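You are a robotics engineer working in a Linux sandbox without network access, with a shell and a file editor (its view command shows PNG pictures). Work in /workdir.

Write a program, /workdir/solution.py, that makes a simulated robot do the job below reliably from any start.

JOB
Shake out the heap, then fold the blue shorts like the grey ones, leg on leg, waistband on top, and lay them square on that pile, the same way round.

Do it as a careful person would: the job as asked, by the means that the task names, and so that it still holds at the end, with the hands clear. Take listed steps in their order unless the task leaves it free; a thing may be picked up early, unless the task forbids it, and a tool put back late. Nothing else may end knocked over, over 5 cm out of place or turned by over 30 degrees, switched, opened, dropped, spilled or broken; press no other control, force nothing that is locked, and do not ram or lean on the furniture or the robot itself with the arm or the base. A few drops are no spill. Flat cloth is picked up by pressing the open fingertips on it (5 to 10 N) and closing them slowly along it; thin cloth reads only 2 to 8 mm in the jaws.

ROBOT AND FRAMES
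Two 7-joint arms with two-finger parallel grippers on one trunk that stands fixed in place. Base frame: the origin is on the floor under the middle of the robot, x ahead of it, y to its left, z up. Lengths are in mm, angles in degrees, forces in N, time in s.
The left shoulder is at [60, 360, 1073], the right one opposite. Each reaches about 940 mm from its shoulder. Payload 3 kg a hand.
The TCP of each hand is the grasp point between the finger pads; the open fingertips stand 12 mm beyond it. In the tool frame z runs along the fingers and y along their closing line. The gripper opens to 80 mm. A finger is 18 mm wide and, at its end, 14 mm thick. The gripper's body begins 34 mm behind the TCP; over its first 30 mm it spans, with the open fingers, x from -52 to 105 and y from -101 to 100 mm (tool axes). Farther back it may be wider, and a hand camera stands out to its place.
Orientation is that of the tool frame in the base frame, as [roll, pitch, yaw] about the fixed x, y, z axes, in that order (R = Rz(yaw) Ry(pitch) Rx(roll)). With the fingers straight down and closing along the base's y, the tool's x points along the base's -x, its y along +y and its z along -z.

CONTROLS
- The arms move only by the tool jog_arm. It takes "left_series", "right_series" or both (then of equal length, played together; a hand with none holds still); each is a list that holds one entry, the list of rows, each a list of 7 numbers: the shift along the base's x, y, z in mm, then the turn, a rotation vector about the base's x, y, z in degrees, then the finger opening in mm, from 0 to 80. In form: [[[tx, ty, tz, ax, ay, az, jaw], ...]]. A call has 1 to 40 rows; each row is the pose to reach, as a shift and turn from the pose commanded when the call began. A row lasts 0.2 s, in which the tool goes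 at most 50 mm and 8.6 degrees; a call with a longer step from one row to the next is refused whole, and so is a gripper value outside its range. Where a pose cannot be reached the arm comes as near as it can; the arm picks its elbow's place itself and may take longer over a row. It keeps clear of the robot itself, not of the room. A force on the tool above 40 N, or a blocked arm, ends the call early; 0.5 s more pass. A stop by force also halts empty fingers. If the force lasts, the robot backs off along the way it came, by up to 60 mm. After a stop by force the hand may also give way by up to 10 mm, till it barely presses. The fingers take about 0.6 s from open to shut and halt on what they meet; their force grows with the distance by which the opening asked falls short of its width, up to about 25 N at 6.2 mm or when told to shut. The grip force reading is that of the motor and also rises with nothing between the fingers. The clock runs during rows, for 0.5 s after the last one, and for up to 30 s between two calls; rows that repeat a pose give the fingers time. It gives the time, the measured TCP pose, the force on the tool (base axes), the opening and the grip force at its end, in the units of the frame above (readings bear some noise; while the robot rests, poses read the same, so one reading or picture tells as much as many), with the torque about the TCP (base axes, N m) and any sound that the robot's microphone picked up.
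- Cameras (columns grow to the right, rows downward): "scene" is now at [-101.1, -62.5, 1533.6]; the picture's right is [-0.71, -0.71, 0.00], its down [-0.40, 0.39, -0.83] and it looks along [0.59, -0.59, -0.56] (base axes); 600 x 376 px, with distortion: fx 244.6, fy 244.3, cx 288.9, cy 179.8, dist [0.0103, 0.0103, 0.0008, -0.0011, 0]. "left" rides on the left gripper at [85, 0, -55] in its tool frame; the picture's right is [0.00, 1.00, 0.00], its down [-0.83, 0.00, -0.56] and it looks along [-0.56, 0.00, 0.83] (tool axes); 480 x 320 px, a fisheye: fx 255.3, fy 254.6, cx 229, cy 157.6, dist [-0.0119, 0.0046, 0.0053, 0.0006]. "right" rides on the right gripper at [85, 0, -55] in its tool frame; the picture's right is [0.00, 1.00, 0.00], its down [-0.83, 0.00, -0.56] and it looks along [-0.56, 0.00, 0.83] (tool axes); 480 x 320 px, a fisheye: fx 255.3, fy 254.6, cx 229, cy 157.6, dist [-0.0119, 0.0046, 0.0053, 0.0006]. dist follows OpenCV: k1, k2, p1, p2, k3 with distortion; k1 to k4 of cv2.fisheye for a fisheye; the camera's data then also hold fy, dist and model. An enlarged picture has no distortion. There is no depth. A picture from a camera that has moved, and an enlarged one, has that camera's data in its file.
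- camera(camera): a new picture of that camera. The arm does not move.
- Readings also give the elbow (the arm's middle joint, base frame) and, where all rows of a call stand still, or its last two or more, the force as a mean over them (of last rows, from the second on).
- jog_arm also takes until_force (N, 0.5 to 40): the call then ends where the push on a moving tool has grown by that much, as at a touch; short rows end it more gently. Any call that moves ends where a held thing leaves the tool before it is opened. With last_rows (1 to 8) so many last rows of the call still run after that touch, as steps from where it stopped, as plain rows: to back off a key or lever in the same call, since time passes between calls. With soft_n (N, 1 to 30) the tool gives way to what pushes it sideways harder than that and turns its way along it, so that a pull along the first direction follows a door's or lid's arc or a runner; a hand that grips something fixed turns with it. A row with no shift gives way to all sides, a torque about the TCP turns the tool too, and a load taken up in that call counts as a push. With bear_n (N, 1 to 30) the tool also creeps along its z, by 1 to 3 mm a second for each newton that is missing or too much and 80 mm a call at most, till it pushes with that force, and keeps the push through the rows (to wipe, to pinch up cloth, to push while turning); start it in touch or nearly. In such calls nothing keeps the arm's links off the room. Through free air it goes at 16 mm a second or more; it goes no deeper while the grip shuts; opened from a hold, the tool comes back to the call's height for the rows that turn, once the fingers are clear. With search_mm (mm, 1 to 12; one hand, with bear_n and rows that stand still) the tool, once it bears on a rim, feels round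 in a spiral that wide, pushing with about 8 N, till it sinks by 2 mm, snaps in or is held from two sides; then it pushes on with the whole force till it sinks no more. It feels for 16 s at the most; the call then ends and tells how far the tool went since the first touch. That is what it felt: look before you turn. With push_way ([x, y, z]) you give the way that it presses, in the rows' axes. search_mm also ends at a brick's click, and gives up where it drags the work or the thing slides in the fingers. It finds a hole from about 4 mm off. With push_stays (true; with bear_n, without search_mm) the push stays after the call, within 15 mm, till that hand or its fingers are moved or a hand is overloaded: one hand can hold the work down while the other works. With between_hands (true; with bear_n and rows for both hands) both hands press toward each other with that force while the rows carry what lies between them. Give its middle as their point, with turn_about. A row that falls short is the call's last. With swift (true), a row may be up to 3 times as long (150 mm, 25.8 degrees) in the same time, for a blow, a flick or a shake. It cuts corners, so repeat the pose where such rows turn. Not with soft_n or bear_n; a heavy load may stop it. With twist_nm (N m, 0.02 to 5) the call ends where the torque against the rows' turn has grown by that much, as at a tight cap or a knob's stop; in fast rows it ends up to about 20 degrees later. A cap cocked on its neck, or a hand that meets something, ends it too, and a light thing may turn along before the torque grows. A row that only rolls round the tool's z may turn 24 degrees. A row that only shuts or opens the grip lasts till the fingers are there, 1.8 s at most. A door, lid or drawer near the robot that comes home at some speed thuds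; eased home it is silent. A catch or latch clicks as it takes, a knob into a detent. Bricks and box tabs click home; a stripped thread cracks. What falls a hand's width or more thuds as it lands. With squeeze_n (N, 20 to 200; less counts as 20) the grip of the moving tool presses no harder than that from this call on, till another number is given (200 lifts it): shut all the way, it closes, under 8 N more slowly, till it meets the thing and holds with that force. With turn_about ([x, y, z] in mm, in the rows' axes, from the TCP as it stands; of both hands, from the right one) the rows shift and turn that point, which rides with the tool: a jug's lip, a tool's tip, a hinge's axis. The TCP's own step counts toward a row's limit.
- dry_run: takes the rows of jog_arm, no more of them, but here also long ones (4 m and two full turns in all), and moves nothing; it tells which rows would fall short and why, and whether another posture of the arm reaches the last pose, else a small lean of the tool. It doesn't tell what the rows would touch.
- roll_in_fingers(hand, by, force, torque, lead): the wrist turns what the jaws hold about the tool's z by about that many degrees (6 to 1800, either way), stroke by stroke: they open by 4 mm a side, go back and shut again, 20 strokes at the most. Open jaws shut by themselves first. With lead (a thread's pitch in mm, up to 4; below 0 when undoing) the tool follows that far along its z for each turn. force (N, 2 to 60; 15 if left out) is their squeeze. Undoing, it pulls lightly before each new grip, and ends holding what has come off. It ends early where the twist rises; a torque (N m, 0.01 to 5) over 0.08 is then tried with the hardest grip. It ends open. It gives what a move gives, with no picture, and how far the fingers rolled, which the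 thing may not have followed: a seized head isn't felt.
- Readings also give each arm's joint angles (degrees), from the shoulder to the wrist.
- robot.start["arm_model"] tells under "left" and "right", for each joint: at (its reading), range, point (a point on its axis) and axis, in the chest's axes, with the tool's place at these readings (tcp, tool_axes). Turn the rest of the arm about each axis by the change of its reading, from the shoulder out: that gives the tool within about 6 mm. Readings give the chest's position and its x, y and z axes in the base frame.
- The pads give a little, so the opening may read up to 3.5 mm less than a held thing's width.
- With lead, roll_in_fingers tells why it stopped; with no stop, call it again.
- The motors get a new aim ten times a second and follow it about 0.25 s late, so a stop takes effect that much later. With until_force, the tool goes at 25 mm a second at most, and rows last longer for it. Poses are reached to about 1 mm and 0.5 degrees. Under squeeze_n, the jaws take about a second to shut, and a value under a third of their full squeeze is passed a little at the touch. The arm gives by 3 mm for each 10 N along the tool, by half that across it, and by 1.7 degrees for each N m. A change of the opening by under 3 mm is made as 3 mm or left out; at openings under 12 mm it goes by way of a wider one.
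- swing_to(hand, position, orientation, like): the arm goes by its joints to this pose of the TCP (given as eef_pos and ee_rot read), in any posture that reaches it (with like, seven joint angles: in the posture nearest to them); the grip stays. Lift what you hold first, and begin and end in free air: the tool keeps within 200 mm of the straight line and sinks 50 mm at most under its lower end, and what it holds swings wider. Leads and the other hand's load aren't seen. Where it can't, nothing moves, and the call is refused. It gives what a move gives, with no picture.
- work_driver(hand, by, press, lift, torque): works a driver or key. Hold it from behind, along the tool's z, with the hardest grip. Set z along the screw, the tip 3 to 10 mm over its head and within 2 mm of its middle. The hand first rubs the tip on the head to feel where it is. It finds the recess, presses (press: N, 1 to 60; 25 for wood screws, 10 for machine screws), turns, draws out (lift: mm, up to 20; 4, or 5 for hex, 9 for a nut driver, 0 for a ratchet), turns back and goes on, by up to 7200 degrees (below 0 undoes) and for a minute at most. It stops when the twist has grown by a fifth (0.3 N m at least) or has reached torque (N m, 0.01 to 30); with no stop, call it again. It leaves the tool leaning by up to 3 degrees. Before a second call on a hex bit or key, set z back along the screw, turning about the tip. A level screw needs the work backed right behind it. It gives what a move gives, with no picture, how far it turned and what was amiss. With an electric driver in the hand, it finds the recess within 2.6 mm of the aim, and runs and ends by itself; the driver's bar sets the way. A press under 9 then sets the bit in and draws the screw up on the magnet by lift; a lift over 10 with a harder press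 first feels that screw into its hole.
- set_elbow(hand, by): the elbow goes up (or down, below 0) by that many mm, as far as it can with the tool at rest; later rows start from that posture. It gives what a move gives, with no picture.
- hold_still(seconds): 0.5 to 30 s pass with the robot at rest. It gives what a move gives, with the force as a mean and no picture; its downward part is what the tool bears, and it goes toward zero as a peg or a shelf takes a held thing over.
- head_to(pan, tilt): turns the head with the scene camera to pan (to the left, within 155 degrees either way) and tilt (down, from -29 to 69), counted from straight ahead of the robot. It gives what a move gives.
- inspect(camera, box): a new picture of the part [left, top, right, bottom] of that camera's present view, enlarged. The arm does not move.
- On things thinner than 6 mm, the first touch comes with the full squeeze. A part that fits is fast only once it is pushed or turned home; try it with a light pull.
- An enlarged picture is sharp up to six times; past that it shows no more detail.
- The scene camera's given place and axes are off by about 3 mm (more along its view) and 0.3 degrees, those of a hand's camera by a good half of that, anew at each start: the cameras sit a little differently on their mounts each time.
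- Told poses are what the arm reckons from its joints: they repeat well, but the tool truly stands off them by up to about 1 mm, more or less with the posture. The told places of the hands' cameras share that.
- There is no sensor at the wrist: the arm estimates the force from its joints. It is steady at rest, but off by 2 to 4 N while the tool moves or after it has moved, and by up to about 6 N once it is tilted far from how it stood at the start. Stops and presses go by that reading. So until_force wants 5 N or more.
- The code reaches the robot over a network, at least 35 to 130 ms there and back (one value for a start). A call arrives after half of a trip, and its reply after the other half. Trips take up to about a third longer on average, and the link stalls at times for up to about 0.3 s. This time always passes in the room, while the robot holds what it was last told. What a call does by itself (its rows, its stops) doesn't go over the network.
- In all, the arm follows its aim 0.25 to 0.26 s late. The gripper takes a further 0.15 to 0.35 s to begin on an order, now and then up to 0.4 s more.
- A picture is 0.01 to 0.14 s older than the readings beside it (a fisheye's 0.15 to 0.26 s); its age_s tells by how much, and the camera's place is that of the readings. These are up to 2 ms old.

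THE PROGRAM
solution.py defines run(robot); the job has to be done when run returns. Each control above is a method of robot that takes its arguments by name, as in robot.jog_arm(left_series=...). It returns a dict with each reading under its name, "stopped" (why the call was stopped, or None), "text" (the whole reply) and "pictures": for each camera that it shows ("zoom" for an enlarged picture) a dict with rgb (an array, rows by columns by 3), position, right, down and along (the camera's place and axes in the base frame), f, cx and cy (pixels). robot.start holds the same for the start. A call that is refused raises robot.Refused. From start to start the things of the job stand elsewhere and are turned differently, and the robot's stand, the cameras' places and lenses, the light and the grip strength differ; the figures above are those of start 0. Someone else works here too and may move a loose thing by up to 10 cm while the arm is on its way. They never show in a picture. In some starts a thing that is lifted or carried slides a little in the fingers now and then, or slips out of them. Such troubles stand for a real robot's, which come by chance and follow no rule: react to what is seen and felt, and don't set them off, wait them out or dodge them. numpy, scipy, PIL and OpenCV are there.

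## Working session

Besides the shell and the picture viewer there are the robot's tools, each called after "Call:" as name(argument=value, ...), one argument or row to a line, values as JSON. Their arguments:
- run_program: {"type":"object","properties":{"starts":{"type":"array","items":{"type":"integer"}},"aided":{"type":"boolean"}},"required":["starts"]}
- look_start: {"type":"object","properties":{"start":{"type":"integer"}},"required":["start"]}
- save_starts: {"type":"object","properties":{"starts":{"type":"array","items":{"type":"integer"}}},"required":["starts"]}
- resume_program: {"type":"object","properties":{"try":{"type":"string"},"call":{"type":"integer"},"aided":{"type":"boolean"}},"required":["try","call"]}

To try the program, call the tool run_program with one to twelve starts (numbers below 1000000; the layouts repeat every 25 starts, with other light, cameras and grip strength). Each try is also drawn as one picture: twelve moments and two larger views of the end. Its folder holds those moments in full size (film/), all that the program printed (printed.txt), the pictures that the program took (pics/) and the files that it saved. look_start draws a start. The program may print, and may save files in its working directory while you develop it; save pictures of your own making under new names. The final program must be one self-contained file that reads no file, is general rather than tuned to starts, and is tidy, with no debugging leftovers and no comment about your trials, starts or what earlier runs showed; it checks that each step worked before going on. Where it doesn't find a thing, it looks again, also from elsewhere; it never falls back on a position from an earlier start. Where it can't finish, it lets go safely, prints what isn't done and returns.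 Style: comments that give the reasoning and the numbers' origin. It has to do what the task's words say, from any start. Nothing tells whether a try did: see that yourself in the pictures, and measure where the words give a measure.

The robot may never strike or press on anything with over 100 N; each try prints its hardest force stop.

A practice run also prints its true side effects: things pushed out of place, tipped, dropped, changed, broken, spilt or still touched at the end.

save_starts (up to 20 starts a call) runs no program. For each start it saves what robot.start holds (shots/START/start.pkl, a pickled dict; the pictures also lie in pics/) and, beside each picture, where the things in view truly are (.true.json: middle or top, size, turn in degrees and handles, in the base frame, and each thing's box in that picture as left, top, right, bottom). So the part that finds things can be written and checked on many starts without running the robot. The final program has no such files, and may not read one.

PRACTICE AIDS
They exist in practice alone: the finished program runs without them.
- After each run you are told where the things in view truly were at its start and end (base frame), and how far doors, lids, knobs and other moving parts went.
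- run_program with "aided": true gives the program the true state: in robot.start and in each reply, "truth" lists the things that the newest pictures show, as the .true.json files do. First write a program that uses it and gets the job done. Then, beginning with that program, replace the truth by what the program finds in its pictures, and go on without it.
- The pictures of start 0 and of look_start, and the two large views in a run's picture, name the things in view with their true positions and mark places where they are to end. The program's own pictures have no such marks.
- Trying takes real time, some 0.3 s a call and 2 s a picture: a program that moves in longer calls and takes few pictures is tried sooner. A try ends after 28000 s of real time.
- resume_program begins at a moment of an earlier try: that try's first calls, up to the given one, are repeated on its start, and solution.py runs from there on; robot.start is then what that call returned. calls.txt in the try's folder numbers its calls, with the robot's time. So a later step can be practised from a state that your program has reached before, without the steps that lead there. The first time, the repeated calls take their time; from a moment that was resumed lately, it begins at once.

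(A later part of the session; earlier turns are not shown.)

Call:
run_program(
  starts=[0,1,2,3,4,5,6,7,8,9,10,11],
  aided=true,
)

```text
start 0: the program ran to its end; ended at 105 s after 47 calls; force stops 0; side effects: none; picture: runs/007_start0/film.png
truly, at the start (base frame, mm): blue shorts middle [632.0, -355.0, 778.0], its own corners (two of the hem, then the upper outer ends) [[583.0, -344.0, 746.0], [589.0, -461.0, 746.0], [697.0, -476.0, 748.0], [724.0, -326.0, 748.0]], the middle of its top edge [652.0, -431.0, 746.0], 18% lying open; folded grey shorts middle [623.0, -720.0, 769.0], turned -83.0 degrees
truly, at the end (base frame, mm): blue shorts middle [604.0, -541.0, 776.0], its own corners (two of the hem, then the upper outer ends) [[726.0, -524.0, 746.0], [548.0, -406.0, 749.0], [699.0, -459.0, 788.0], [380.0, -526.0, 728.0]], the middle of its top edge [546.0, -483.0, 776.0], 25% lying open; folded grey shorts middle [623.0, -720.0, 769.0], turned -83.0 degrees; folded grey shorts middle [619.0, -727.0, 753.0], turned -86.0 degrees
 the commanded pose is now the measured one
taut t 67.3 w707 l:[619, 138, 1212] F[-0.4, 0.7, 2.4] w0.0 g19.8 r:[620, -530, 1217] F[1.1, 1.3, -1.6] w4.6 g24.9 
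  span 668.6999999999999
eased t 68.1 w715 l:[619, 132, 1213] F[-0.5, 0.1, 1.4] w0.0 g19.6 r:[619, -525, 1217] F[0.0, 0.9, -0.7] w4.6 g24.6 
shaken t 70.7 w742 l:[619, 132, 1213] F[1.0, 0.9, 1.7] w0.0 g19.8 r:[619, -525, 1217] F[0.2, 2.4, -0.9] w4.6 g24.6 
  T diag [[649, -531, 785], [548, -406, 748], [673, -461, 920], [627, -496, 1206]] neck [621.0, -495.0, 1064.0] open 0.13 top 1234.0
laid t 75.2 w793 l:[430, 132, 800] F[1.3, 1.6, 1.4] w0.0 g19.6 r:[430, -524, 800] F[0.0, 1.1, 0.8] w4.6 g25.0 
  T tip2 [[725, -525, 746], [548, -406, 749], [698, -461, 789], [381, -524, 727]] neck [545.0, -484.0, 776.0] open 0.25 top 833.0
  tip [ 771.21892252 -539.86486993] [ 0.80942492 -0.58722338]
 touch t 84.9 w851 l:[430, 133, 800] F[0.0, 2.8, 0.5] w0.0 g19.7 r:[776, -540, 791] F[0.2, 3.2, 5.3] w69.5 g0.1 stopped in row 2 (right hand): the force on the tool changed by as much as was asked; the commanded pose now lies on the row's line, as far along as the tool got
 shut t 87.3 w874 l:[430, 132, 800] F[-0.1, 2.7, 0.8] w0.0 g19.7 r:[775, -541, 783] F[-0.6, 2.6, 2.1] w0.0 g19.8 
lifted t 91.2 w887 l:[601, 35, 1330] F[1.3, 1.4, 2.2] w0.0 g19.5 r:[600, -345, 1331] F[-0.5, 1.5, 0.6] w0.0 g19.3 
taut t 93.0 w890 l:[600, 55, 1330] F[-0.2, 1.6, -1.3] w0.0 g19.4 r:[600, -365, 1331] F[-1.3, 2.0, 1.4] w0.0 g19.3 stopped in row 6 (left hand): the force on the tool changed by as much as was asked; the commanded pose now lies on the row's line, as far along as the tool got
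  span 420.7
eased t 93.8 w891 l:[600, 49, 1330] F[0.2, 1.4, -2.3] w0.0 g19.6 r:[600, -359, 1330] F[0.6, -0.7, 2.2] w0.0 g19.3 
shaken t 99.5 w896 l:[600, 50, 1330] F[1.2, 1.3, -0.5] w0.0 g19.5 r:[600, -359, 1331] F[0.7, 2.2, 1.3] w0.0 g19.4 
  T side [[726, -524, 746], [548, -406, 749], [699, -459, 788], [380, -526, 728]] neck [546.0, -483.0, 776.0] open 0.25 top 831.0
laid t 104.9 w905 l:[420, 49, 776] F[0.9, 0.9, -0.1] w0.0 g19.5 r:[420, -359, 775] F[-0.6, 2.0, 0.9] w0.0 g19.6 
  T flat [[726, -524, 746], [548, -406, 749], [699, -459, 788], [380, -526, 728]] neck [546.0, -483.0, 776.0] open 0.25 top 831.0
  T L [[726, -524, 746], [548, -406, 749], [699, -459, 788], [380, -526, 728]] neck [546.0, -483.0, 776.0] open 0.25 top 831.0
  T R [[726, -524, 746], [548, -406, 749], [699, -459, 788], [380, -526, 728]] neck [546.0, -483.0, 776.0] open 0.25 top 831.0

start 1: the program ran to its end; ended at 113 s after 47 calls; force stops 1, the hardest at 47 N; side effects: wash shorts is still touched; picture: runs/007_start1/film.png
truly, at the start (base frame, mm): blue shorts middle [632.0, -355.0, 778.0], its own corners (two of the hem, then the upper outer ends) [[583.0, -344.0, 746.0], [589.0, -461.0, 746.0], [697.0, -476.0, 748.0], [724.0, -326.0, 748.0]], the middle of its top edge [652.0, -431.0, 746.0], 18% lying open
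truly, at the end (base frame, mm): blue shorts middle [478.0, -185.0, 765.0], its own corners (two of the hem, then the upper outer ends) [[417.0, 49.0, 746.0], [467.0, -341.0, 764.0], [617.0, -264.0, 749.0], [557.0, -85.0, 748.0]], the middle of its top edge [568.0, -209.0, 746.0], 36% lying open; folded grey shorts middle [621.0, -724.0, 769.0], turned -96.0 degrees; folded grey shorts middle [615.0, -730.0, 753.0], turned -99.0 degrees
in row 3 (right hand): the force on the tool changed by as much as was asked; the commanded pose now lies on the row's line, as far along as the tool got
  span 406.6
eased t 72.0 w761 l:[610, -8, 1161] F[-0.6, -6.0, 0.1] w1.8 g40.5 r:[621, -407, 1160] F[-0.2, 4.7, -1.0] w4.7 g45.2 
shaken t 74.5 w783 l:[609, -8, 1161] F[-0.4, -7.5, -0.4] w1.8 g40.0 r:[621, -408, 1160] F[0.0, 5.5, -2.3] w4.7 g45.1 
  T diag [[591, -36, 1077], [474, -241, 747], [658, -462, 842], [638, -384, 1156]] neck [659.0, -421.0, 1006.0] open 0.19 top 1171.0
laid t 79.0 w832 l:[432, -9, 801] F[0.9, -6.2, 1.2] w1.8 g40.1 r:[431, -408, 801] F[0.5, 4.9, -0.9] w4.7 g44.8 
  T tip2 [[465, -33, 748], [606, -171, 746], [685, -472, 757], [458, -412, 778]] neck [534.0, -482.0, 749.0] open 0.51 top 802.0
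  tip [ 735.2700424  -170.39574874] [0.95660571 0.29138551]
 touch t 88.3 w907 l:[431, -7, 799] F[0.3, -3.0, -0.1] w1.8 g40.5 r:[735, -170, 759] F[-1.3, 0.1, 0.8] w69.8 g0.4 stopped in row 7 (right hand): the force on the tool changed by as much as was asked; the commanded pose now lies on the row's line, as far along as the tool got
 shut t 95.9 w964 l:[430, -7, 799] F[0.4, -3.0, -0.1] w1.8 g40.4 r:[736, -170, 757] F[-3.0, -1.8, 6.6] w6.1 g4.6 
lifted t 99.8 w1002 l:[600, 35, 1330] F[-0.8, -3.0, -0.1] w1.8 g40.3 r:[600, -345, 1325] F[-0.2, 0.9, -1.8] w4.3 g45.4 
taut t 103.9 w1031 l:[600, 112, 1330] F[0.9, -6.9, -0.7] w1.8 g39.8 r:[600, -422, 1324] F[0.2, 4.1, -2.2] w4.3 g44.7 stopped in row 18 (left hand): the force on the tool changed by as much as was asked; the commanded pose now lies on the row's line, as far along as the tool got
  span 533.3
eased t 104.7 w1038 l:[601, 106, 1330] F[1.0, -4.0, -0.5] w1.8 g40.3 r:[600, -416, 1325] F[-0.4, 2.2, -2.2] w4.3 g44.9 
shaken t 107.7 w1059 l:[600, 106, 1331] F[0.4, -5.5, -0.7] w1.8 g40.3 r:[600, -416, 1325] F[-0.5, 4.3, -2.2] w4.3 g44.9 
  T side [[591, 64, 1247], [622, -334, 1244], [589, -253, 941], [574, -79, 987]] neck [574.0, -210.0, 990.0] open 0.16 top 1345.0
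laid t 113.0 w1095 l:[421, 105, 775] F[0.8, -4.3, 1.8] w1.8 g40.7 r:[419, -416, 776] F[-1.9, 2.3, -0.6] w4.3 g44.8 
  T flat [[417, 49, 746], [467, -341, 764], [617, -264, 749], [557, -85, 748]] neck [568.0, -209.0, 746.0] open 0.36 top 806.0
  T L [[417, 49, 746], [467, -341, 764], [617, -264, 749], [557, -85, 748]] neck [568.0, -209.0, 746.0] open 0.36 top 805.0
  T R [[417, 49, 746], [467, -341, 764], [617, -264, 749], [557, -85, 748]] neck [568.0, -209.0, 746.0] open 0.36 top 805.0

start 2: the program ran to its end; ended at 108 s after 47 calls; force stops 0; side effects: wash shorts is still touched; picture: runs/007_start2/film.png
truly, at the start (base frame, mm): blue shorts middle [632.0, -355.0, 778.0], its own corners (two of the hem, then the upper outer ends) [[583.0, -344.0, 746.0], [589.0, -461.0, 746.0], [697.0, -476.0, 748.0], [724.0, -326.0, 748.0]], the middle of its top edge [652.0, -431.0, 746.0], 18% lying open; folded grey shorts middle [629.0, -800.0, 769.0], turned -81.0 degrees
truly, at the end (base frame, mm): blue shorts middle [476.0, -116.0, 759.0], its own corners (two of the hem, then the upper outer ends) [[435.0, -448.0, 754.0], [493.0, 149.0, 718.0], [554.0, 93.0, 749.0], [593.0, -232.0, 748.0]], the middle of its top edge [615.0, -80.0, 748.0], 41% lying open; folded grey shorts middle [629.0, -800.0, 769.0], turned -81.0 degrees; folded grey shorts middle [624.0, -807.0, 753.0], turned -84.0 degrees
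n row 11 (left hand): the force on the tool changed by as much as was asked; the commanded pose now lies on the row's line, as far along as the tool got
  span 501.4
eased t 66.9 w681 l:[620, 104, 1225] F[0.7, -2.5, -1.7] w3.1 g32.8 r:[620, -386, 1229] F[-0.3, 1.6, -1.9] w3.1 g38.7 
shaken t 69.5 w705 l:[619, 104, 1226] F[0.7, -2.8, -2.6] w3.1 g32.6 r:[620, -387, 1230] F[-0.8, 1.3, -2.5] w3.1 g39.2 
  T diag [[506, -242, 833], [652, 110, 1132], [541, -144, 1021], [620, -390, 1217]] neck [565.0, -271.0, 1104.0] open 0.24 top 1250.0
laid t 74.0 w751 l:[431, 105, 800] F[1.2, -2.9, 0.5] w3.1 g33.2 r:[430, -387, 799] F[0.3, 0.4, 1.1] w3.1 g39.6 
  T tip2 [[711, -236, 747], [462, 116, 710], [410, -161, 746], [410, -401, 765]] neck [375.0, -246.0, 731.0] open 0.49 top 824.0
  tip [ 692.61306837 -250.10992775] [0.99442463 0.10544974]
 touch t 83.8 w840 l:[431, 105, 800] F[-0.5, -0.9, -0.4] w3.1 g32.2 r:[693, -250, 760] F[-0.2, 0.7, 0.7] w69.9 g0.0 stopped in row 7 (right hand): the force on the tool changed by as much as was asked; the commanded pose now lies on the row's line, as far along as the tool got
 shut t 90.0 w889 l:[431, 105, 800] F[-0.2, -0.9, -0.7] w3.1 g33.0 r:[693, -250, 760] F[-2.0, 0.6, 6.9] w4.2 g11.7 
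lifted t 93.7 w922 l:[600, 35, 1329] F[0.2, -0.1, -2.3] w3.1 g33.0 r:[598, -346, 1326] F[-0.4, -0.7, -0.5] w3.9 g10.3 
taut t 98.6 w955 l:[600, 131, 1329] F[-0.1, -3.1, -2.8] w3.1 g32.8 r:[600, -443, 1325] F[0.0, 3.5, -1.1] w3.9 g11.1 stopped in row 21 (right hand): the force on the tool changed by as much as was asked; the commanded pose now lies on the row's line, as far along as the tool got
  span 574.2
eased t 99.4 w962 l:[600, 125, 1330] F[1.1, -1.8, -3.4] w3.1 g33.8 r:[600, -437, 1326] F[-1.0, 1.4, -2.3] w3.9 g10.5 
shaken t 102.2 w986 l:[600, 125, 1331] F[-0.8, -2.1, -2.1] w3.1 g33.2 r:[599, -437, 1326] F[-0.2, 1.6, -1.0] w3.9 g10.7 
  T side [[614, -446, 1304], [642, 105, 1241], [521, 75, 1015], [515, -244, 945]] neck [551.0, -75.0, 959.0] open 0.22 top 1351.0
laid t 107.5 w1031 l:[420, 125, 775] F[-0.7, -0.7, -1.1] w3.1 g32.6 r:[421, -438, 775] F[0.9, 0.3, 1.4] w3.9 g10.6 
  T flat [[435, -448, 754], [493, 149, 718], [554, 93, 749], [593, -232, 748]] neck [615.0, -80.0, 748.0] open 0.41 top 800.0
  T L [[435, -448, 754], [493, 148, 718], [554, 93, 749], [593, -232, 748]] neck [615.0, -80.0, 748.0] open 0.41 top 800.0
  T R [[435, -448, 754], [493, 148, 718], [554, 93, 749], [593, -232, 748]] neck [615.0, -80.0, 748.0] open 0.41 top 800.0

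start 3: the program ran to its end; ended at 113 s after 47 calls; force stops 0; side effects: wash shorts is still touched; picture: runs/007_start3/film.png
truly, at the start (base frame, mm): blue shorts middle [632.0, -355.0, 778.0], its own corners (two of the hem, then the upper outer ends) [[583.0, -344.0, 746.0], [589.0, -461.0, 746.0], [697.0, -476.0, 748.0], [724.0, -326.0, 748.0]], the middle of its top edge [652.0, -431.0, 746.0], 18% lying open; folded grey shorts middle [632.0, -714.0, 769.0], turned -91.0 degrees; folded grey shorts middle [626.0, -720.0, 753.0], turned -93.0 degrees
truly, at the end (base frame, mm): blue shorts middle [465.0, -97.0, 757.0], its own corners (two of the hem, then the upper outer ends) [[441.0, -447.0, 771.0], [480.0, 144.0, 692.0], [536.0, 113.0, 743.0], [612.0, -225.0, 757.0]], the middle of its top edge [601.0, -52.0, 747.0], 42% lying open; folded grey shorts middle [632.0, -714.0, 769.0], turned -91.0 degrees; folded grey shorts middle [626.0, -720.0, 753.0], turned -93.0 degrees
2, 0.6, -2.0] w6.1 g5.5 
taut t 70.1 w735 l:[620, 147, 1225] F[-0.6, -1.8, -0.7] w6.1 g16.8 r:[620, -301, 1230] F[-0.4, 2.9, -3.0] w6.4 g6.2 
  span 447.29999999999995
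eased t 70.8 w742 l:[620, 140, 1226] F[0.3, -0.8, 0.7] w6.1 g16.7 r:[620, -295, 1230] F[0.0, 0.5, -3.0] w6.1 g5.3 
shaken t 73.4 w768 l:[621, 140, 1226] F[-1.6, -2.0, -1.8] w6.1 g16.4 r:[620, -295, 1230] F[-0.6, 2.2, -2.2] w6.1 g5.3 
  T diag [[550, -206, 811], [592, 174, 1130], [520, -73, 1019], [614, -299, 1209]] neck [569.0, -201.0, 1094.0] open 0.22 top 1246.0
laid t 77.8 w814 l:[429, 141, 800] F[-1.1, 1.4, 1.9] w6.1 g16.8 r:[430, -295, 801] F[-0.9, 0.6, -0.4] w6.1 g5.7 
  T tip2 [[713, -198, 747], [404, 166, 701], [428, -95, 746], [438, -331, 753]] neck [378.0, -182.0, 751.0] open 0.45 top 820.0
  tip [ 686.54934534 -205.96847399] [ 0.99669285 -0.08126104]
 touch t 87.4 w910 l:[430, 141, 801] F[-2.6, 1.6, -0.6] w6.1 g16.7 r:[686, -206, 760] F[0.1, 0.5, 1.3] w69.9 g0.0 stopped in row 7 (right hand): the force on the tool changed by as much as was asked; the commanded pose now lies on the row's line, as far along as the tool got
 shut t 95.4 w975 l:[429, 141, 801] F[-2.4, 1.8, -0.6] w6.1 g16.2 r:[687, -204, 760] F[-0.1, -0.7, 7.0] w7.8 g5.5 
lifted t 99.6 w1016 l:[600, 35, 1329] F[-1.6, 1.1, 0.4] w6.1 g16.6 r:[599, -347, 1325] F[0.1, 0.1, -2.1] w4.1 g20.7 
taut t 104.4 w1052 l:[600, 129, 1329] F[-1.8, -2.7, -0.8] w5.8 g16.0 r:[600, -441, 1325] F[0.2, 3.5, -1.9] w4.1 g21.1 stopped in row 21 (left hand): the force on the tool changed by as much as was asked; the commanded pose now lies on the row's line, as far along as the tool got
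  span 569.8
eased t 105.1 w1059 l:[600, 124, 1330] F[-1.8, -1.1, -0.3] w5.8 g16.3 r:[599, -436, 1325] F[0.3, 2.9, -1.1] w4.1 g21.0 
shaken t 108.0 w1082 l:[600, 124, 1330] F[-2.9, -2.2, -1.2] w5.8 g16.7 r:[599, -435, 1326] F[-0.4, 2.9, -2.2] w4.1 g21.0 
  T side [[619, -447, 1322], [627, 155, 1230], [518, 98, 1032], [531, -218, 954]] neck [555.0, -49.0, 975.0] open 0.19 top 1348.0
laid t 113.2 w1124 l:[420, 124, 776] F[-2.6, 0.7, 3.5] w5.8 g16.0 r:[420, -435, 775] F[0.0, 1.1, 0.0] w4.1 g21.1 
  T flat [[441, -447, 771], [480, 143, 692], [536, 113, 743], [612, -225, 757]] neck [601.0, -52.0, 747.0] open 0.42 top 796.0
  T L [[441, -447, 771], [480, 144, 692], [536, 113, 743], [612, -225, 757]] neck [601.0, -52.0, 747.0] open 0.42 top 796.0
  T R [[441, -447, 771], [480, 144, 692], [536, 113, 743], [612, -225, 757]] neck [601.0, -52.0, 747.0] open 0.42 top 797.0

start 4: the program ran to its end; ended at 107 s after 47 calls; force stops 0; side effects: wash shorts is still touched; picture: runs/007_start4/film.png
truly, at the start (base frame, mm): blue shorts middle [632.0, -355.0, 778.0], its own corners (two of the hem, then the upper outer ends) [[583.0, -344.0, 746.0], [589.0, -461.0, 746.0], [697.0, -476.0, 748.0], [724.0, -326.0, 748.0]], the middle of its top edge [652.0, -431.0, 746.0], 18% lying open; folded grey shorts middle [655.0, -696.0, 769.0], turned -91.0 degrees; folded grey shorts middle [649.0, -702.0, 753.0], turned -94.0 degrees
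truly, at the end (base frame, mm): blue shorts middle [534.0, -171.0, 760.0], its own corners (two of the hem, then the upper outer ends) [[433.0, -425.0, 754.0], [438.0, 109.0, 751.0], [674.0, -52.0, 754.0], [575.0, -297.0, 746.0]], the middle of its top edge [712.0, -170.0, 757.0], 51% lying open; folded grey shorts middle [655.0, -696.0, 769.0], turned -91.0 degrees; folded grey shorts middle [649.0, -702.0, 753.0], turned -94.0 degrees
w7.7 g9.1 stopped in row 7 (right hand): the force on the tool changed by as much as was asked; the commanded pose now lies on the row's line, as far along as the tool got
  span 572.8
eased t 68.5 w715 l:[620, 85, 1226] F[0.4, -3.0, -1.6] w3.7 g5.8 r:[620, -477, 1230] F[2.1, 1.5, 0.5] w7.5 g8.4 
shaken t 71.1 w744 l:[619, 85, 1226] F[0.3, -3.3, 0.2] w4.1 g6.5 r:[620, -477, 1229] F[0.2, 2.9, -1.4] w7.7 g8.2 
  T diag [[622, -296, 862], [617, 83, 1186], [607, -285, 981], [626, -447, 1233]] neck [637.0, -412.0, 1084.0] open 0.19 top 1241.0
laid t 75.5 w795 l:[431, 85, 800] F[-0.6, -3.0, 0.1] w3.9 g6.4 r:[430, -477, 800] F[-0.6, 1.5, 1.2] w7.5 g8.4 
  T tip2 [[672, -279, 746], [431, 89, 759], [567, -288, 746], [380, -500, 675]] neck [495.0, -405.0, 748.0] open 0.48 top 802.0
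  tip [ 674.82776226 -278.60230849] [0.9777986  0.20954688]
 touch t 84.1 w874 l:[430, 86, 800] F[0.5, 1.0, 0.3] w3.7 g6.0 r:[675, -278, 760] F[0.4, -1.1, 2.8] w70.0 g0.0 stopped in row 7 (right hand): the force on the tool changed by as much as was asked; the commanded pose now lies on the row's line, as far along as the tool got
 shut t 90.3 w927 l:[430, 86, 800] F[0.4, 1.1, 0.2] w3.7 g5.1 r:[676, -278, 760] F[-0.1, 0.4, 7.8] w4.1 g7.7 
lifted t 93.8 w958 l:[600, 35, 1330] F[-0.4, 0.8, -1.0] w3.6 g5.5 r:[599, -346, 1327] F[1.1, -1.6, -0.7] w3.4 g5.7 
taut t 98.3 w987 l:[600, 123, 1330] F[0.1, -0.6, 0.0] w3.7 g6.0 r:[600, -434, 1327] F[0.7, -0.7, -0.3] w3.4 g6.0 stopped in row 20 (left hand): the force on the tool changed by as much as was asked; the commanded pose now lies on the row's line, as far along as the tool got
  span 557.3000000000001
eased t 99.1 w993 l:[600, 118, 1330] F[-0.3, 0.0, -0.5] w3.7 g5.8 r:[599, -428, 1327] F[0.8, -0.6, -0.2] w3.4 g5.9 
shaken t 102.0 w1015 l:[600, 117, 1330] F[-0.9, -1.0, -0.7] w3.7 g6.1 r:[599, -428, 1327] F[-1.2, 1.9, 0.2] w3.4 g6.2 
  T side [[607, -426, 1289], [606, 121, 1287], [530, -26, 925], [436, -296, 949]] neck [530.0, -135.0, 934.0] open 0.25 top 1341.0
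laid t 107.2 w1060 l:[420, 117, 775] F[0.7, -1.0, 1.0] w3.6 g5.6 r:[421, -428, 776] F[-1.3, -1.1, 1.3] w3.4 g6.0 
  T flat [[433, -425, 754], [438, 109, 751], [674, -52, 754], [575, -297, 746]] neck [712.0, -170.0, 757.0] open 0.51 top 795.0
  T L [[433, -425, 754], [438, 109, 751], [674, -52, 754], [575, -297, 746]] neck [711.0, -170.0, 757.0] open 0.51 top 795.0
  T R [[433, -425, 754], [438, 109, 751], [674, -52, 754], [575, -297, 746]] neck [712.0, -170.0, 757.0] open 0.51 top 795.0

start 5: the program ran to its end; ended at 108 s after 47 calls; force stops 1, the hardest at 55 N; side effects: wash shorts is still touched; picture: runs/007_start5/film.png
truly, at the start (base frame, mm): blue shorts middle [632.0, -355.0, 778.0], its own corners (two of the hem, then the upper outer ends) [[583.0, -344.0, 746.0], [589.0, -461.0, 746.0], [697.0, -476.0, 748.0], [724.0, -326.0, 748.0]], the middle of its top edge [652.0, -431.0, 746.0], 18% lying open
truly, at the end (base frame, mm): blue shorts middle [407.0, 160.0, 472.0], its own corners (two of the hem, then the upper outer ends) [[369.0, 101.0, 239.0], [428.0, 223.0, 665.0], [451.0, 166.0, 338.0], [345.0, 181.0, 246.0]], the middle of its top edge [397.0, 202.0, 320.0], 9% lying open; folded grey shorts middle [630.0, -800.0, 769.0], turned -100.0 degrees; folded grey shorts middle [623.0, -805.0, 753.0], turned -103.0 degrees
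ft hand): the force on the tool changed by as much as was asked; the commanded pose now lies on the row's line, as far along as the tool got
  span 534.3
eased t 69.2 w712 l:[613, 49, 1227] F[-0.7, -13.1, -2.1] w4.2 g31.3 r:[621, -478, 1231] F[0.0, 12.8, -0.6] w3.7 g31.3 
shaken t 72.0 w741 l:[613, 49, 1228] F[0.0, -13.1, -1.3] w4.2 g30.3 r:[620, -478, 1231] F[-0.9, 12.8, 0.5] w3.7 g30.9 
  T diag [[690, -238, 898], [645, 75, 1102], [597, -307, 969], [637, -452, 1219]] neck [623.0, -405.0, 1070.0] open 0.17 top 1238.0
laid t 76.5 w790 l:[433, 49, 802] F[-0.3, -12.2, 0.6] w4.2 g30.4 r:[431, -479, 800] F[-0.8, 13.1, 0.9] w3.7 g30.7 
  T tip2 [[316, -21, 286], [512, -7, 756], [420, -34, 397], [300, 113, 297]] neck [398.0, 97.0, 363.0] open 0.14 top 809.0
  tip [508.35282589 -18.01296004] [ 0.9992203 -0.0394816]
  !! stopped stopped in row 13 (left hand): the force on the tool passed its limit at 55 N (the readings are from after the stop) (hand on the other arm); the commanded pose is now the measured one
 touch t 85.4 w889 l:[438, 69, 794] F[-1.4, 0.0, -0.3] w4.2 g30.7 r:[503, -58, 882] F[0.0, 0.2, 0.1] w69.5 g0.0 stopped in row 2 (right hand): the force on the tool changed by as much as was asked; the commanded pose now lies on the row's line, as far along as the tool got
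 shut t 87.8 w906 l:[438, 69, 793] F[-2.7, 1.8, -1.7] w4.2 g30.7 r:[502, -58, 874] F[-1.6, -1.9, 1.8] w0.0 g22.4 
lifted t 92.0 w947 l:[600, 35, 1330] F[-1.3, 0.1, -3.0] w4.2 g29.9 r:[600, -345, 1330] F[0.1, 0.0, -0.1] w0.0 g23.6 
taut t 98.2 w993 l:[601, 175, 1330] F[0.0, 2.2, -2.2] w4.2 g30.6 r:[600, -485, 1330] F[-1.2, 1.6, -1.0] w0.0 g23.1 
  span 660.2
eased t 99.1 w1000 l:[600, 168, 1331] F[0.6, -0.2, -2.7] w4.2 g30.1 r:[600, -479, 1330] F[-1.5, 0.1, 0.2] w0.0 g23.1 
shaken t 102.2 w1024 l:[600, 169, 1331] F[-0.4, 0.3, -1.9] w4.2 g30.0 r:[600, -479, 1331] F[-1.5, 0.6, -0.2] w0.0 g22.2 
  T side [[452, 121, 804], [602, 220, 1221], [551, 142, 892], [374, 140, 841]] neck [476.0, 253.0, 896.0] open 0.14 top 1341.0
laid t 107.5 w1068 l:[420, 169, 774] F[-0.9, 1.3, -1.3] w4.0 g29.8 r:[420, -478, 774] F[-1.6, -0.7, 0.4] w0.0 g23.0 
  T flat [[336, 98, 242], [426, 223, 665], [432, 160, 336], [312, 178, 250]] neck [377.0, 196.0, 320.0] open 0.1 top 785.0
  T L [[349, 97, 241], [424, 222, 664], [441, 162, 337], [327, 180, 248]] neck [386.0, 198.0, 319.0] open 0.09 top 785.0
  T R [[364, 99, 240], [425, 222, 664], [448, 165, 338], [341, 181, 246]] neck [394.0, 201.0, 320.0] open 0.09 top 785.0

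start 6: the program ran to its end; ended at 108 s after 47 calls; force stops 0; side effects: wash shorts is still touched; picture: runs/007_start6/film.png
truly, at the start (base frame, mm): blue shorts middle [632.0, -355.0, 778.0], its own corners (two of the hem, then the upper outer ends) [[583.0, -344.0, 746.0], [589.0, -461.0, 746.0], [697.0, -476.0, 748.0], [724.0, -326.0, 748.0]], the middle of its top edge [652.0, -431.0, 746.0], 18% lying open
truly, at the end (base frame, mm): blue shorts middle [509.0, -152.0, 754.0], its own corners (two of the hem, then the upper outer ends) [[435.0, -449.0, 766.0], [419.0, 136.0, 775.0], [552.0, 20.0, 748.0], [558.0, -328.0, 749.0]], the middle of its top edge [567.0, -157.0, 746.0], 50% lying open; folded grey shorts middle [608.0, -795.0, 769.0], turned -75.0 degrees; folded grey shorts middle [604.0, -802.0, 753.0], turned -78.0 degrees
6.9 stopped in row 14 (left hand): the force on the tool changed by as much as was asked; the commanded pose now lies on the row's line, as far along as the tool got
  span 616.4
eased t 69.8 w701 l:[620, 119, 1226] F[0.1, -3.4, -0.6] w4.7 g17.2 r:[620, -485, 1231] F[-0.7, 2.5, 0.6] w2.9 g27.0 
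shaken t 72.4 w725 l:[619, 120, 1227] F[-0.7, -3.7, -2.2] w4.7 g17.3 r:[620, -484, 1230] F[-0.4, 3.0, 0.2] w2.9 g27.1 
  T diag [[519, -295, 836], [615, 122, 1226], [528, -254, 1000], [619, -482, 1215]] neck [567.0, -365.0, 1065.0] open 0.26 top 1243.0
laid t 76.9 w767 l:[431, 120, 800] F[0.4, -1.7, -0.8] w4.7 g17.3 r:[430, -485, 800] F[-0.5, 0.6, 2.4] w2.9 g27.3 
  T tip2 [[701, -281, 747], [427, 122, 800], [443, -250, 746], [415, -477, 754]] neck [475.0, -347.0, 747.0] open 0.5 top 813.0
  tip [ 680.47640341 -286.74941942] [0.99594386 0.08997678]
 touch t 86.3 w844 l:[431, 120, 800] F[0.2, -0.7, 0.2] w4.7 g16.8 r:[682, -287, 759] F[0.2, 0.8, 2.5] w70.0 g0.0 stopped in row 7 (right hand): the force on the tool changed by as much as was asked; the commanded pose now lies on the row's line, as far along as the tool got
 shut t 89.5 w874 l:[431, 120, 800] F[0.1, -0.4, 0.3] w4.7 g17.4 r:[682, -287, 759] F[0.6, -0.3, 6.8] w4.4 g27.7 
lifted t 93.1 w911 l:[600, 35, 1329] F[-0.1, -0.3, -1.4] w4.7 g17.1 r:[599, -345, 1326] F[-2.7, 1.3, -0.6] w4.3 g26.7 
taut t 98.2 w947 l:[601, 140, 1329] F[0.8, -1.5, -2.0] w4.7 g17.6 r:[599, -449, 1326] F[0.0, 4.2, 1.6] w4.3 g27.0 stopped in row 23 (right hand): the force on the tool changed by as much as was asked; the commanded pose now lies on the row's line, as far along as the tool got
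  span 588.7
eased t 99.0 w953 l:[600, 133, 1330] F[0.5, -1.2, -1.5] w4.7 g16.8 r:[599, -443, 1327] F[0.9, 2.6, 0.7] w4.3 g26.7 
shaken t 101.9 w975 l:[600, 133, 1330] F[-1.0, -1.1, -0.2] w4.7 g17.7 r:[599, -443, 1327] F[1.4, 0.1, -1.2] w4.3 g26.7 
  T side [[613, -449, 1318], [598, 137, 1329], [454, 8, 926], [454, -317, 927]] neck [499.0, -154.0, 907.0] open 0.32 top 1341.0
laid t 107.2 w1024 l:[421, 133, 775] F[0.9, -0.3, 0.1] w4.7 g17.5 r:[420, -443, 774] F[0.9, 0.4, 3.8] w4.3 g27.1 
  T flat [[435, -450, 765], [419, 136, 775], [552, 20, 748], [558, -328, 749]] neck [567.0, -157.0, 746.0] open 0.5 top 788.0
  T L [[435, -449, 766], [419, 136, 775], [552, 20, 748], [558, -328, 749]] neck [567.0, -157.0, 746.0] open 0.5 top 788.0
  T R [[435, -449, 766], [419, 136, 775], [552, 20, 748], [558, -328, 749]] neck [567.0, -157.0, 746.0] open 0.5 top 788.0

start 7: the program ran to its end; ended at 115 s after 47 calls; force stops 0; side effects: wash shorts is still touched; picture: runs/007_start7/film.png
truly, at the start (base frame, mm): blue shorts middle [632.0, -355.0, 778.0], its own corners (two of the hem, then the upper outer ends) [[583.0, -344.0, 746.0], [589.0, -461.0, 746.0], [697.0, -476.0, 748.0], [724.0, -326.0, 748.0]], the middle of its top edge [652.0, -431.0, 746.0], 18% lying open; folded grey shorts middle [691.0, -703.0, 769.0], turned -76.0 degrees; folded grey shorts middle [687.0, -710.0, 753.0], turned -79.0 degrees
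truly, at the end (base frame, mm): blue shorts middle [464.0, -115.0, 758.0], its own corners (two of the hem, then the upper outer ends) [[430.0, -466.0, 771.0], [433.0, 155.0, 726.0], [539.0, 49.0, 746.0], [578.0, -233.0, 752.0]], the middle of its top edge [631.0, -85.0, 748.0], 47% lying open; folded grey shorts middle [691.0, -703.0, 769.0], turned -76.0 degrees; folded grey shorts middle [687.0, -710.0, 753.0], turned -79.0 degrees
left hand): the force on the tool changed by as much as was asked; the commanded pose now lies on the row's line, as far along as the tool got
  span 527.6
eased t 70.9 w703 l:[620, 110, 1226] F[-0.4, -2.6, -0.7] w5.2 g34.4 r:[620, -407, 1230] F[-0.8, 2.6, -0.8] w3.3 g41.4 
shaken t 73.5 w730 l:[619, 108, 1226] F[-0.2, -2.5, -1.0] w5.2 g34.2 r:[620, -407, 1230] F[-1.2, 3.4, -0.9] w3.3 g42.0 
  T diag [[533, -247, 826], [623, 114, 1171], [543, -172, 1023], [620, -416, 1215]] neck [572.0, -297.0, 1115.0] open 0.23 top 1248.0
laid t 78.0 w774 l:[430, 109, 800] F[0.2, -1.7, 0.0] w5.2 g34.1 r:[430, -407, 801] F[-1.0, 2.0, -0.7] w3.3 g42.5 
  T tip2 [[698, -233, 747], [438, 115, 749], [409, -183, 746], [406, -384, 655]] neck [419.0, -255.0, 681.0] open 0.48 top 823.0
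  tip [ 682.77354705 -246.77177991] [0.98048669 0.19658548]
 touch t 87.2 w863 l:[431, 109, 801] F[0.5, -0.8, -0.1] w5.2 g34.2 r:[683, -247, 759] F[-1.3, -0.4, 1.2] w69.9 g0.0 stopped in row 7 (right hand): the force on the tool changed by as much as was asked; the commanded pose now lies on the row's line, as far along as the tool got
 shut t 95.2 w923 l:[430, 109, 801] F[0.4, -0.8, -0.2] w5.2 g33.9 r:[684, -246, 758] F[0.3, 0.1, 7.6] w7.4 g5.8 
lifted t 99.2 w960 l:[600, 35, 1330] F[0.3, 0.3, -2.5] w4.8 g33.2 r:[599, -346, 1325] F[0.1, 1.0, -2.0] w3.0 g39.6 
taut t 105.1 w1005 l:[600, 155, 1329] F[0.7, -3.4, -1.4] w4.8 g33.5 r:[599, -467, 1325] F[-1.6, 4.3, -2.0] w3.0 g38.6 stopped in row 26 (left hand): the force on the tool changed by as much as was asked; the commanded pose now lies on the row's line, as far along as the tool got
  span 621.4000000000001
eased t 105.9 w1012 l:[600, 150, 1329] F[0.5, -2.0, -0.7] w4.8 g33.5 r:[599, -462, 1326] F[0.4, 1.7, -1.9] w3.0 g38.7 
shaken t 108.8 w1034 l:[600, 150, 1330] F[0.4, -3.6, -1.3] w5.2 g33.2 r:[599, -461, 1326] F[-0.9, 3.1, -1.6] w3.0 g39.1 
  T side [[609, -466, 1321], [618, 153, 1277], [554, 59, 995], [525, -241, 960]] neck [603.0, -92.0, 966.0] open 0.18 top 1347.0
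laid t 114.2 w1073 l:[420, 149, 775] F[0.7, -2.9, 1.6] w5.2 g33.6 r:[420, -461, 776] F[-0.2, 1.2, 0.0] w3.0 g39.2 
  T flat [[430, -466, 771], [433, 155, 726], [539, 49, 746], [578, -233, 752]] neck [631.0, -85.0, 748.0] open 0.47 top 795.0
  T L [[430, -466, 771], [432, 155, 726], [539, 49, 746], [578, -233, 752]] neck [631.0, -85.0, 748.0] open 0.47 top 795.0
  T R [[430, -466, 771], [433, 155, 726], [539, 49, 746], [578, -233, 752]] neck [631.0, -85.0, 748.0] open 0.47 top 795.0

start 8: the program crashed; ended at 80 s after 35 calls; force stops 0; side effects: wash shorts is still touched; picture: runs/007_start8/film.png
truly, at the start (base frame, mm): blue shorts middle [632.0, -355.0, 778.0], its own corners (two of the hem, then the upper outer ends) [[583.0, -344.0, 746.0], [589.0, -461.0, 746.0], [697.0, -476.0, 748.0], [724.0, -326.0, 748.0]], the middle of its top edge [652.0, -431.0, 746.0], 18% lying open; folded grey shorts middle [612.0, -717.0, 769.0], turned -77.0 degrees
truly, at the end (base frame, mm): blue shorts middle [429.0, 134.0, 572.0], its own corners (two of the hem, then the upper outer ends) [[390.0, 131.0, 766.0], [355.0, 216.0, 647.0], [372.0, 57.0, 372.0], [492.0, 102.0, 350.0]], the middle of its top edge [424.0, 222.0, 376.0], 10% lying open; folded grey shorts middle [612.0, -717.0, 769.0], turned -77.0 degrees; folded grey shorts middle [608.0, -725.0, 753.0], turned -80.0 degrees
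46], [581, -337, 819], [577, -449, 912]] neck [509.0, -392.0, 772.0] open 0.24 top 944.0
  tip [ 533.82866009 -239.78569763] [0.01737991 0.99984896]
 touch t 55.4 w586 l:[534, -241, 765] F[-1.4, -0.2, 4.2] w69.9 g0.3 r:[580, -480, 945] F[0.2, -0.7, 0.4] w3.1 g6.3 stopped in row 6 (left hand): the force on the tool changed by as much as was asked; the commanded pose now lies on the row's line, as far along as the tool got
 shut t 60.0 w645 l:[535, -241, 765] F[1.1, -2.7, 6.7] w4.4 g39.6 r:[580, -480, 945] F[0.7, -1.0, 0.2] w3.1 g6.0 
  !! stopped stopped in row 15 (right hand): the held thing left the tool; the commanded pose is now the measured one
lifted t 63.6 w689 l:[619, 64, 1223] F[1.2, -2.5, -1.8] w4.4 g40.2 r:[620, -546, 1227] F[0.4, -1.0, -1.3] w0.0 g30.9 stopped in row 15 (right hand): the held thing left the tool; the commanded pose is now the measured one
taut t 67.5 w730 l:[619, 144, 1223] F[-0.4, -2.6, -3.0] w4.4 g39.9 r:[620, -626, 1227] F[-0.3, -0.2, -0.8] w0.0 g30.7 
  span 770.0999999999999
eased t 68.2 w737 l:[619, 139, 1223] F[-0.4, -1.0, -2.7] w4.4 g39.9 r:[620, -620, 1227] F[0.9, -1.0, -1.9] w0.0 g30.9 
shaken t 71.6 w768 l:[618, 138, 1224] F[0.3, -1.1, -3.0] w4.4 g40.0 r:[620, -620, 1227] F[1.3, 0.0, -0.6] w0.0 g31.1 
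  T diag [[603, 145, 1195], [542, 195, 1063], [573, 103, 789], [609, 42, 770]] neck [713.0, 171.0, 802.0] open 0.1 top 1242.0
laid t 76.1 w813 l:[430, 138, 800] F[0.0, -0.8, -0.7] w4.4 g39.5 r:[429, -620, 800] F[0.5, -0.9, 0.1] w0.0 g30.8 
  T tip2 [[390, 131, 766], [355, 216, 647], [373, 57, 372], [492, 102, 350]] neck [423.0, 222.0, 376.0] open 0.1 top 818.0
Traceback (most recent call last):
  File "solution.py", line 201, in run
    pts=b.cloth(b.table_view('tip2')); t,d=tip_of(pts,np.array([1,0.])); print('  tip',t,d)
                                           ~~~~~~^^^^^^^^^^^^^^^^^^^^^^
  File "solution.py", line 143, in tip_of
    a=pts@d; near=pts[a>a.max()-6]; t=near.mean(0)
                        ~~~~~^^
ValueError: zero-size array to reduction operation maximum which has no identity

start 9: the program ran to its end; ended at 105 s after 47 calls; force stops 0; side effects: wash shorts is still touched; picture: runs/007_start9/film.png
truly, at the start (base frame, mm): blue shorts middle [632.0, -355.0, 778.0], its own corners (two of the hem, then the upper outer ends) [[583.0, -344.0, 746.0], [589.0, -461.0, 746.0], [697.0, -476.0, 748.0], [724.0, -326.0, 748.0]], the middle of its top edge [652.0, -431.0, 746.0], 18% lying open
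truly, at the end (base frame, mm): blue shorts middle [473.0, -211.0, 760.0], its own corners (two of the hem, then the upper outer ends) [[492.0, -375.0, 750.0], [431.0, 121.0, 773.0], [580.0, -54.0, 747.0], [581.0, -357.0, 752.0]], the middle of its top edge [644.0, -206.0, 747.0], 43% lying open; folded grey shorts middle [610.0, -813.0, 769.0], turned -76.0 degrees; folded grey shorts middle [606.0, -820.0, 753.0], turned -79.0 degrees
1 (left hand): the force on the tool changed by as much as was asked; the commanded pose now lies on the row's line, as far along as the tool got
  span 576.6
eased t 69.2 w742 l:[619, 105, 1224] F[-0.4, -1.2, -1.3] w4.5 g27.9 r:[621, -461, 1229] F[-0.8, 3.4, -2.6] w4.8 g27.7 
shaken t 71.8 w769 l:[618, 106, 1225] F[-0.1, -2.6, -1.1] w4.5 g27.8 r:[620, -460, 1229] F[-0.4, 2.6, -1.4] w4.8 g27.9 
  T diag [[474, -327, 857], [617, 133, 1224], [649, -270, 1001], [627, -431, 1226]] neck [664.0, -394.0, 1109.0] open 0.3 top 1242.0
laid t 76.3 w820 l:[431, 106, 800] F[-1.3, -1.6, 0.4] w4.5 g28.2 r:[430, -461, 801] F[-0.3, 3.0, -0.1] w4.8 g27.7 
  T tip2 [[572, -308, 746], [430, 133, 799], [570, -270, 756], [397, -489, 792]] neck [527.0, -376.0, 755.0] open 0.41 top 816.0
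  tip [ 611.60641058 -273.14633211] [ 0.99989452 -0.01452407]
 touch t 85.2 w922 l:[431, 106, 800] F[-0.9, 0.7, -0.6] w4.5 g28.7 r:[613, -273, 763] F[-1.6, 0.8, 0.7] w69.8 g0.1 stopped in row 6 (right hand): the force on the tool changed by as much as was asked; the commanded pose now lies on the row's line, as far along as the tool got
 shut t 89.0 w960 l:[431, 106, 800] F[-0.6, 0.9, -0.7] w4.5 g28.3 r:[613, -272, 762] F[-0.6, 0.9, 6.7] w9.3 g25.8 
lifted t 92.5 w1002 l:[600, 35, 1330] F[-0.3, 1.9, -1.5] w4.5 g27.4 r:[599, -345, 1327] F[0.3, 0.8, -1.9] w3.8 g28.3 
taut t 96.2 w1033 l:[600, 102, 1330] F[-0.7, -2.0, -1.6] w4.5 g27.8 r:[600, -411, 1326] F[0.0, 3.6, -1.2] w3.8 g27.8 stopped in row 15 (left hand): the force on the tool changed by as much as was asked; the commanded pose now lies on the row's line, as far along as the tool got
  span 513.4
eased t 96.9 w1040 l:[600, 97, 1329] F[-0.2, -1.3, -1.3] w4.5 g28.0 r:[598, -406, 1327] F[-0.9, 3.5, -1.9] w3.8 g27.6 
shaken t 100.0 w1068 l:[599, 96, 1331] F[-0.1, -0.4, -0.8] w4.5 g28.0 r:[599, -406, 1327] F[0.6, 1.9, -1.0] w4.2 g28.0 
  T side [[607, -376, 1201], [610, 120, 1329], [541, -60, 973], [544, -347, 955]] neck [631.0, -196.0, 976.0] open 0.17 top 1346.0
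laid t 105.2 w1116 l:[420, 96, 774] F[0.8, -0.3, 1.2] w4.5 g28.4 r:[420, -406, 776] F[0.3, 2.6, 2.6] w3.8 g27.7 
  T flat [[492, -375, 750], [431, 121, 773], [580, -54, 747], [581, -357, 752]] neck [644.0, -206.0, 747.0] open 0.43 top 813.0
  T L [[492, -375, 750], [431, 121, 773], [580, -54, 747], [581, -357, 752]] neck [644.0, -206.0, 747.0] open 0.43 top 813.0
  T R [[492, -375, 750], [431, 121, 773], [580, -54, 747], [581, -357, 752]] neck [644.0, -206.0, 747.0] open 0.43 top 813.0

start 10: the program ran to its end; ended at 104 s after 47 calls; force stops 0; side effects: wash shorts is still touched; picture: runs/007_start10/film.png
truly, at the start (base frame, mm): blue shorts middle [632.0, -355.0, 778.0], its own corners (two of the hem, then the upper outer ends) [[583.0, -344.0, 746.0], [589.0, -461.0, 746.0], [697.0, -476.0, 748.0], [724.0, -326.0, 748.0]], the middle of its top edge [652.0, -431.0, 746.0], 18% lying open
truly, at the end (base frame, mm): blue shorts middle [460.0, -115.0, 759.0], its own corners (two of the hem, then the upper outer ends) [[447.0, -458.0, 762.0], [368.0, 166.0, 747.0], [553.0, 91.0, 746.0], [596.0, -229.0, 746.0]], the middle of its top edge [610.0, -72.0, 747.0], 42% lying open; folded grey shorts middle [637.0, -826.0, 769.0], turned -90.0 degrees; folded grey shorts middle [631.0, -832.0, 753.0], turned -93.0 degrees
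w3.8 g35.3 stopped in row 6 (left hand): the force on the tool changed by as much as was asked; the commanded pose now lies on the row's line, as far along as the tool got
  span 490.0
eased t 63.1 w669 l:[620, 80, 1225] F[0.0, 0.6, -0.7] w4.9 g34.6 r:[620, -400, 1230] F[-0.3, 1.0, -1.6] w3.8 g34.8 
shaken t 65.7 w695 l:[620, 80, 1226] F[-0.6, 1.8, -1.1] w4.9 g35.0 r:[619, -400, 1230] F[0.6, 1.5, -0.5] w3.8 g34.5 
  T diag [[501, -310, 836], [556, 92, 1202], [566, -154, 1011], [614, -386, 1224]] neck [597.0, -296.0, 1073.0] open 0.23 top 1252.0
laid t 70.1 w748 l:[430, 80, 800] F[-1.5, 2.8, 0.1] w4.9 g34.4 r:[431, -400, 800] F[0.5, 1.0, 1.3] w3.8 g35.2 
  T tip2 [[701, -321, 748], [366, 86, 776], [479, -169, 746], [409, -416, 761]] neck [464.0, -295.0, 746.0] open 0.46 top 827.0
  tip [ 666.65320738 -323.87207223] [ 0.98530028 -0.1708314 ]
 touch t 79.8 w838 l:[430, 80, 800] F[-1.6, 1.7, 1.2] w4.9 g34.6 r:[667, -324, 761] F[-0.7, -0.3, 1.8] w69.6 g0.0 stopped in row 7 (right hand): the force on the tool changed by as much as was asked; the commanded pose now lies on the row's line, as far along as the tool got
 shut t 86.0 w899 l:[430, 80, 800] F[-1.8, 2.0, 0.5] w4.9 g35.3 r:[667, -323, 760] F[1.3, 0.1, 7.1] w4.5 g11.1 
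lifted t 89.5 w937 l:[600, 34, 1329] F[0.1, 0.9, -2.0] w4.5 g35.1 r:[599, -346, 1326] F[-0.1, 0.6, -0.9] w4.5 g10.3 
taut t 94.7 w975 l:[600, 140, 1329] F[-1.9, -0.5, -0.4] w4.5 g35.0 r:[600, -450, 1326] F[0.4, 4.0, -1.7] w4.5 g11.4 stopped in row 23 (left hand): the force on the tool changed by as much as was asked; the commanded pose now lies on the row's line, as far along as the tool got
  span 590.2
eased t 95.5 w982 l:[600, 134, 1330] F[-0.6, 1.6, 0.0] w4.5 g35.0 r:[600, -445, 1327] F[0.4, 2.8, -1.6] w4.5 g11.2 
shaken t 98.3 w1008 l:[600, 134, 1330] F[0.2, 2.0, -0.6] w4.9 g35.3 r:[599, -445, 1327] F[-0.3, 2.4, -0.6] w4.5 g10.2 
  T side [[627, -458, 1314], [556, 173, 1297], [528, 88, 1017], [518, -238, 952]] neck [553.0, -73.0, 965.0] open 0.22 top 1357.0
laid t 103.5 w1063 l:[421, 134, 775] F[-1.5, 1.3, 2.0] w4.9 g34.6 r:[420, -445, 774] F[-1.3, 0.7, 0.9] w4.5 g10.5 
  T flat [[447, -458, 762], [368, 166, 746], [553, 91, 746], [596, -229, 746]] neck [610.0, -72.0, 747.0] open 0.42 top 805.0
  T L [[447, -458, 762], [368, 166, 747], [553, 91, 746], [596, -229, 746]] neck [610.0, -72.0, 747.0] open 0.42 top 805.0
  T R [[447, -458, 762], [368, 166, 747], [553, 91, 746], [596, -229, 746]] neck [610.0, -72.0, 747.0] open 0.42 top 805.0

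start 11: the program ran to its end; ended at 107 s after 47 calls; force stops 1, the hardest at 40 N; side effects: wash shorts is still touched; picture: runs/007_start11/film.png
truly, at the start (base frame, mm): blue shorts middle [632.0, -355.0, 778.0], its own corners (two of the hem, then the upper outer ends) [[583.0, -344.0, 746.0], [589.0, -461.0, 746.0], [697.0, -476.0, 748.0], [724.0, -326.0, 748.0]], the middle of its top edge [652.0, -431.0, 746.0], 18% lying open
truly, at the end (base frame, mm): blue shorts middle [473.0, -108.0, 755.0], its own corners (two of the hem, then the upper outer ends) [[421.0, -469.0, 769.0], [497.0, 162.0, 736.0], [591.0, 92.0, 748.0], [608.0, -221.0, 749.0]], the middle of its top edge [644.0, -84.0, 749.0], 50% lying open; folded grey shorts middle [607.0, -729.0, 769.0], turned -99.0 degrees; folded grey shorts middle [600.0, -734.0, 753.0], turned -102.0 degrees
1227] F[-0.9, -3.2, -0.7] w2.8 g26.8 r:[620, -409, 1230] F[1.8, 3.5, 0.0] w2.2 g18.1 
  T diag [[501, -257, 836], [680, 132, 1160], [531, -170, 1038], [600, -416, 1222]] neck [555.0, -285.0, 1078.0] open 0.25 top 1242.0
laid t 76.9 w717 l:[430, 118, 799] F[0.6, -0.4, -0.2] w2.8 g27.4 r:[430, -411, 800] F[-1.6, 4.2, 1.4] w2.2 g18.4 
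  T tip2 [[712, -247, 747], [500, 144, 749], [413, -143, 746], [395, -413, 746]] neck [450.0, -268.0, 746.0] open 0.51 top 812.0
  tip [ 702.089156   -256.78198247] [0.99951068 0.0312793 ]
 touch t 86.2 w799 l:[430, 118, 800] F[0.6, 0.4, 0.2] w2.8 g26.7 r:[703, -256, 755] F[0.6, 2.5, -0.6] w70.0 g0.0 stopped in row 8 (right hand): the force on the tool changed by as much as was asked; the commanded pose now lies on the row's line, as far along as the tool got
  !! stopped stopped in row 3 (right hand): the force on the tool passed its limit at 40 N (the readings are from after the stop); the commanded pose is now the measured one
 shut t 87.7 w814 l:[430, 118, 800] F[-0.6, -0.4, 1.0] w2.8 g27.0 r:[703, -257, 757] F[0.2, 0.5, 1.0] w32.5 g0.1 stopped in row 3 (right hand): the force on the tool passed its limit at 40 N (the readings are from after the stop); the commanded pose is now the measured one
lifted t 91.6 w846 l:[600, 35, 1330] F[0.7, -1.1, -2.2] w2.8 g26.7 r:[600, -345, 1327] F[0.7, 1.6, 0.5] w3.6 g7.6 
taut t 97.7 w889 l:[600, 163, 1330] F[-0.3, -4.6, -1.1] w2.8 g26.3 r:[601, -473, 1327] F[-0.9, 6.0, -0.2] w3.9 g8.1 stopped in row 28 (right hand): the force on the tool changed by as much as was asked; the commanded pose now lies on the row's line, as far along as the tool got
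  span 635.8
eased t 98.4 w895 l:[600, 157, 1330] F[-0.5, -2.5, -0.8] w2.8 g27.6 r:[600, -468, 1328] F[-0.2, 3.6, -0.9] w3.7 g7.9 
shaken t 101.4 w914 l:[600, 157, 1330] F[0.4, -3.0, -0.2] w2.8 g26.8 r:[600, -467, 1328] F[0.5, 4.6, -1.0] w3.7 g7.9 
  T side [[600, -469, 1323], [668, 137, 1272], [524, 84, 990], [484, -235, 945]] neck [568.0, -87.0, 957.0] open 0.26 top 1342.0
laid t 106.7 w957 l:[420, 158, 775] F[-0.3, -1.5, 1.6] w2.8 g27.3 r:[420, -467, 775] F[0.2, 3.0, 0.2] w3.6 g7.7 
  T flat [[421, -468, 769], [497, 163, 736], [591, 92, 748], [608, -221, 749]] neck [644.0, -84.0, 749.0] open 0.5 top 789.0
  T L [[421, -468, 769], [497, 164, 736], [591, 92, 748], [608, -221, 749]] neck [644.0, -84.0, 749.0] open 0.5 top 789.0
  T R [[421, -469, 769], [497, 163, 736], [591, 92, 748], [608, -221, 749]] neck [644.0, -84.0, 749.0] open 0.5 top 789.0
```

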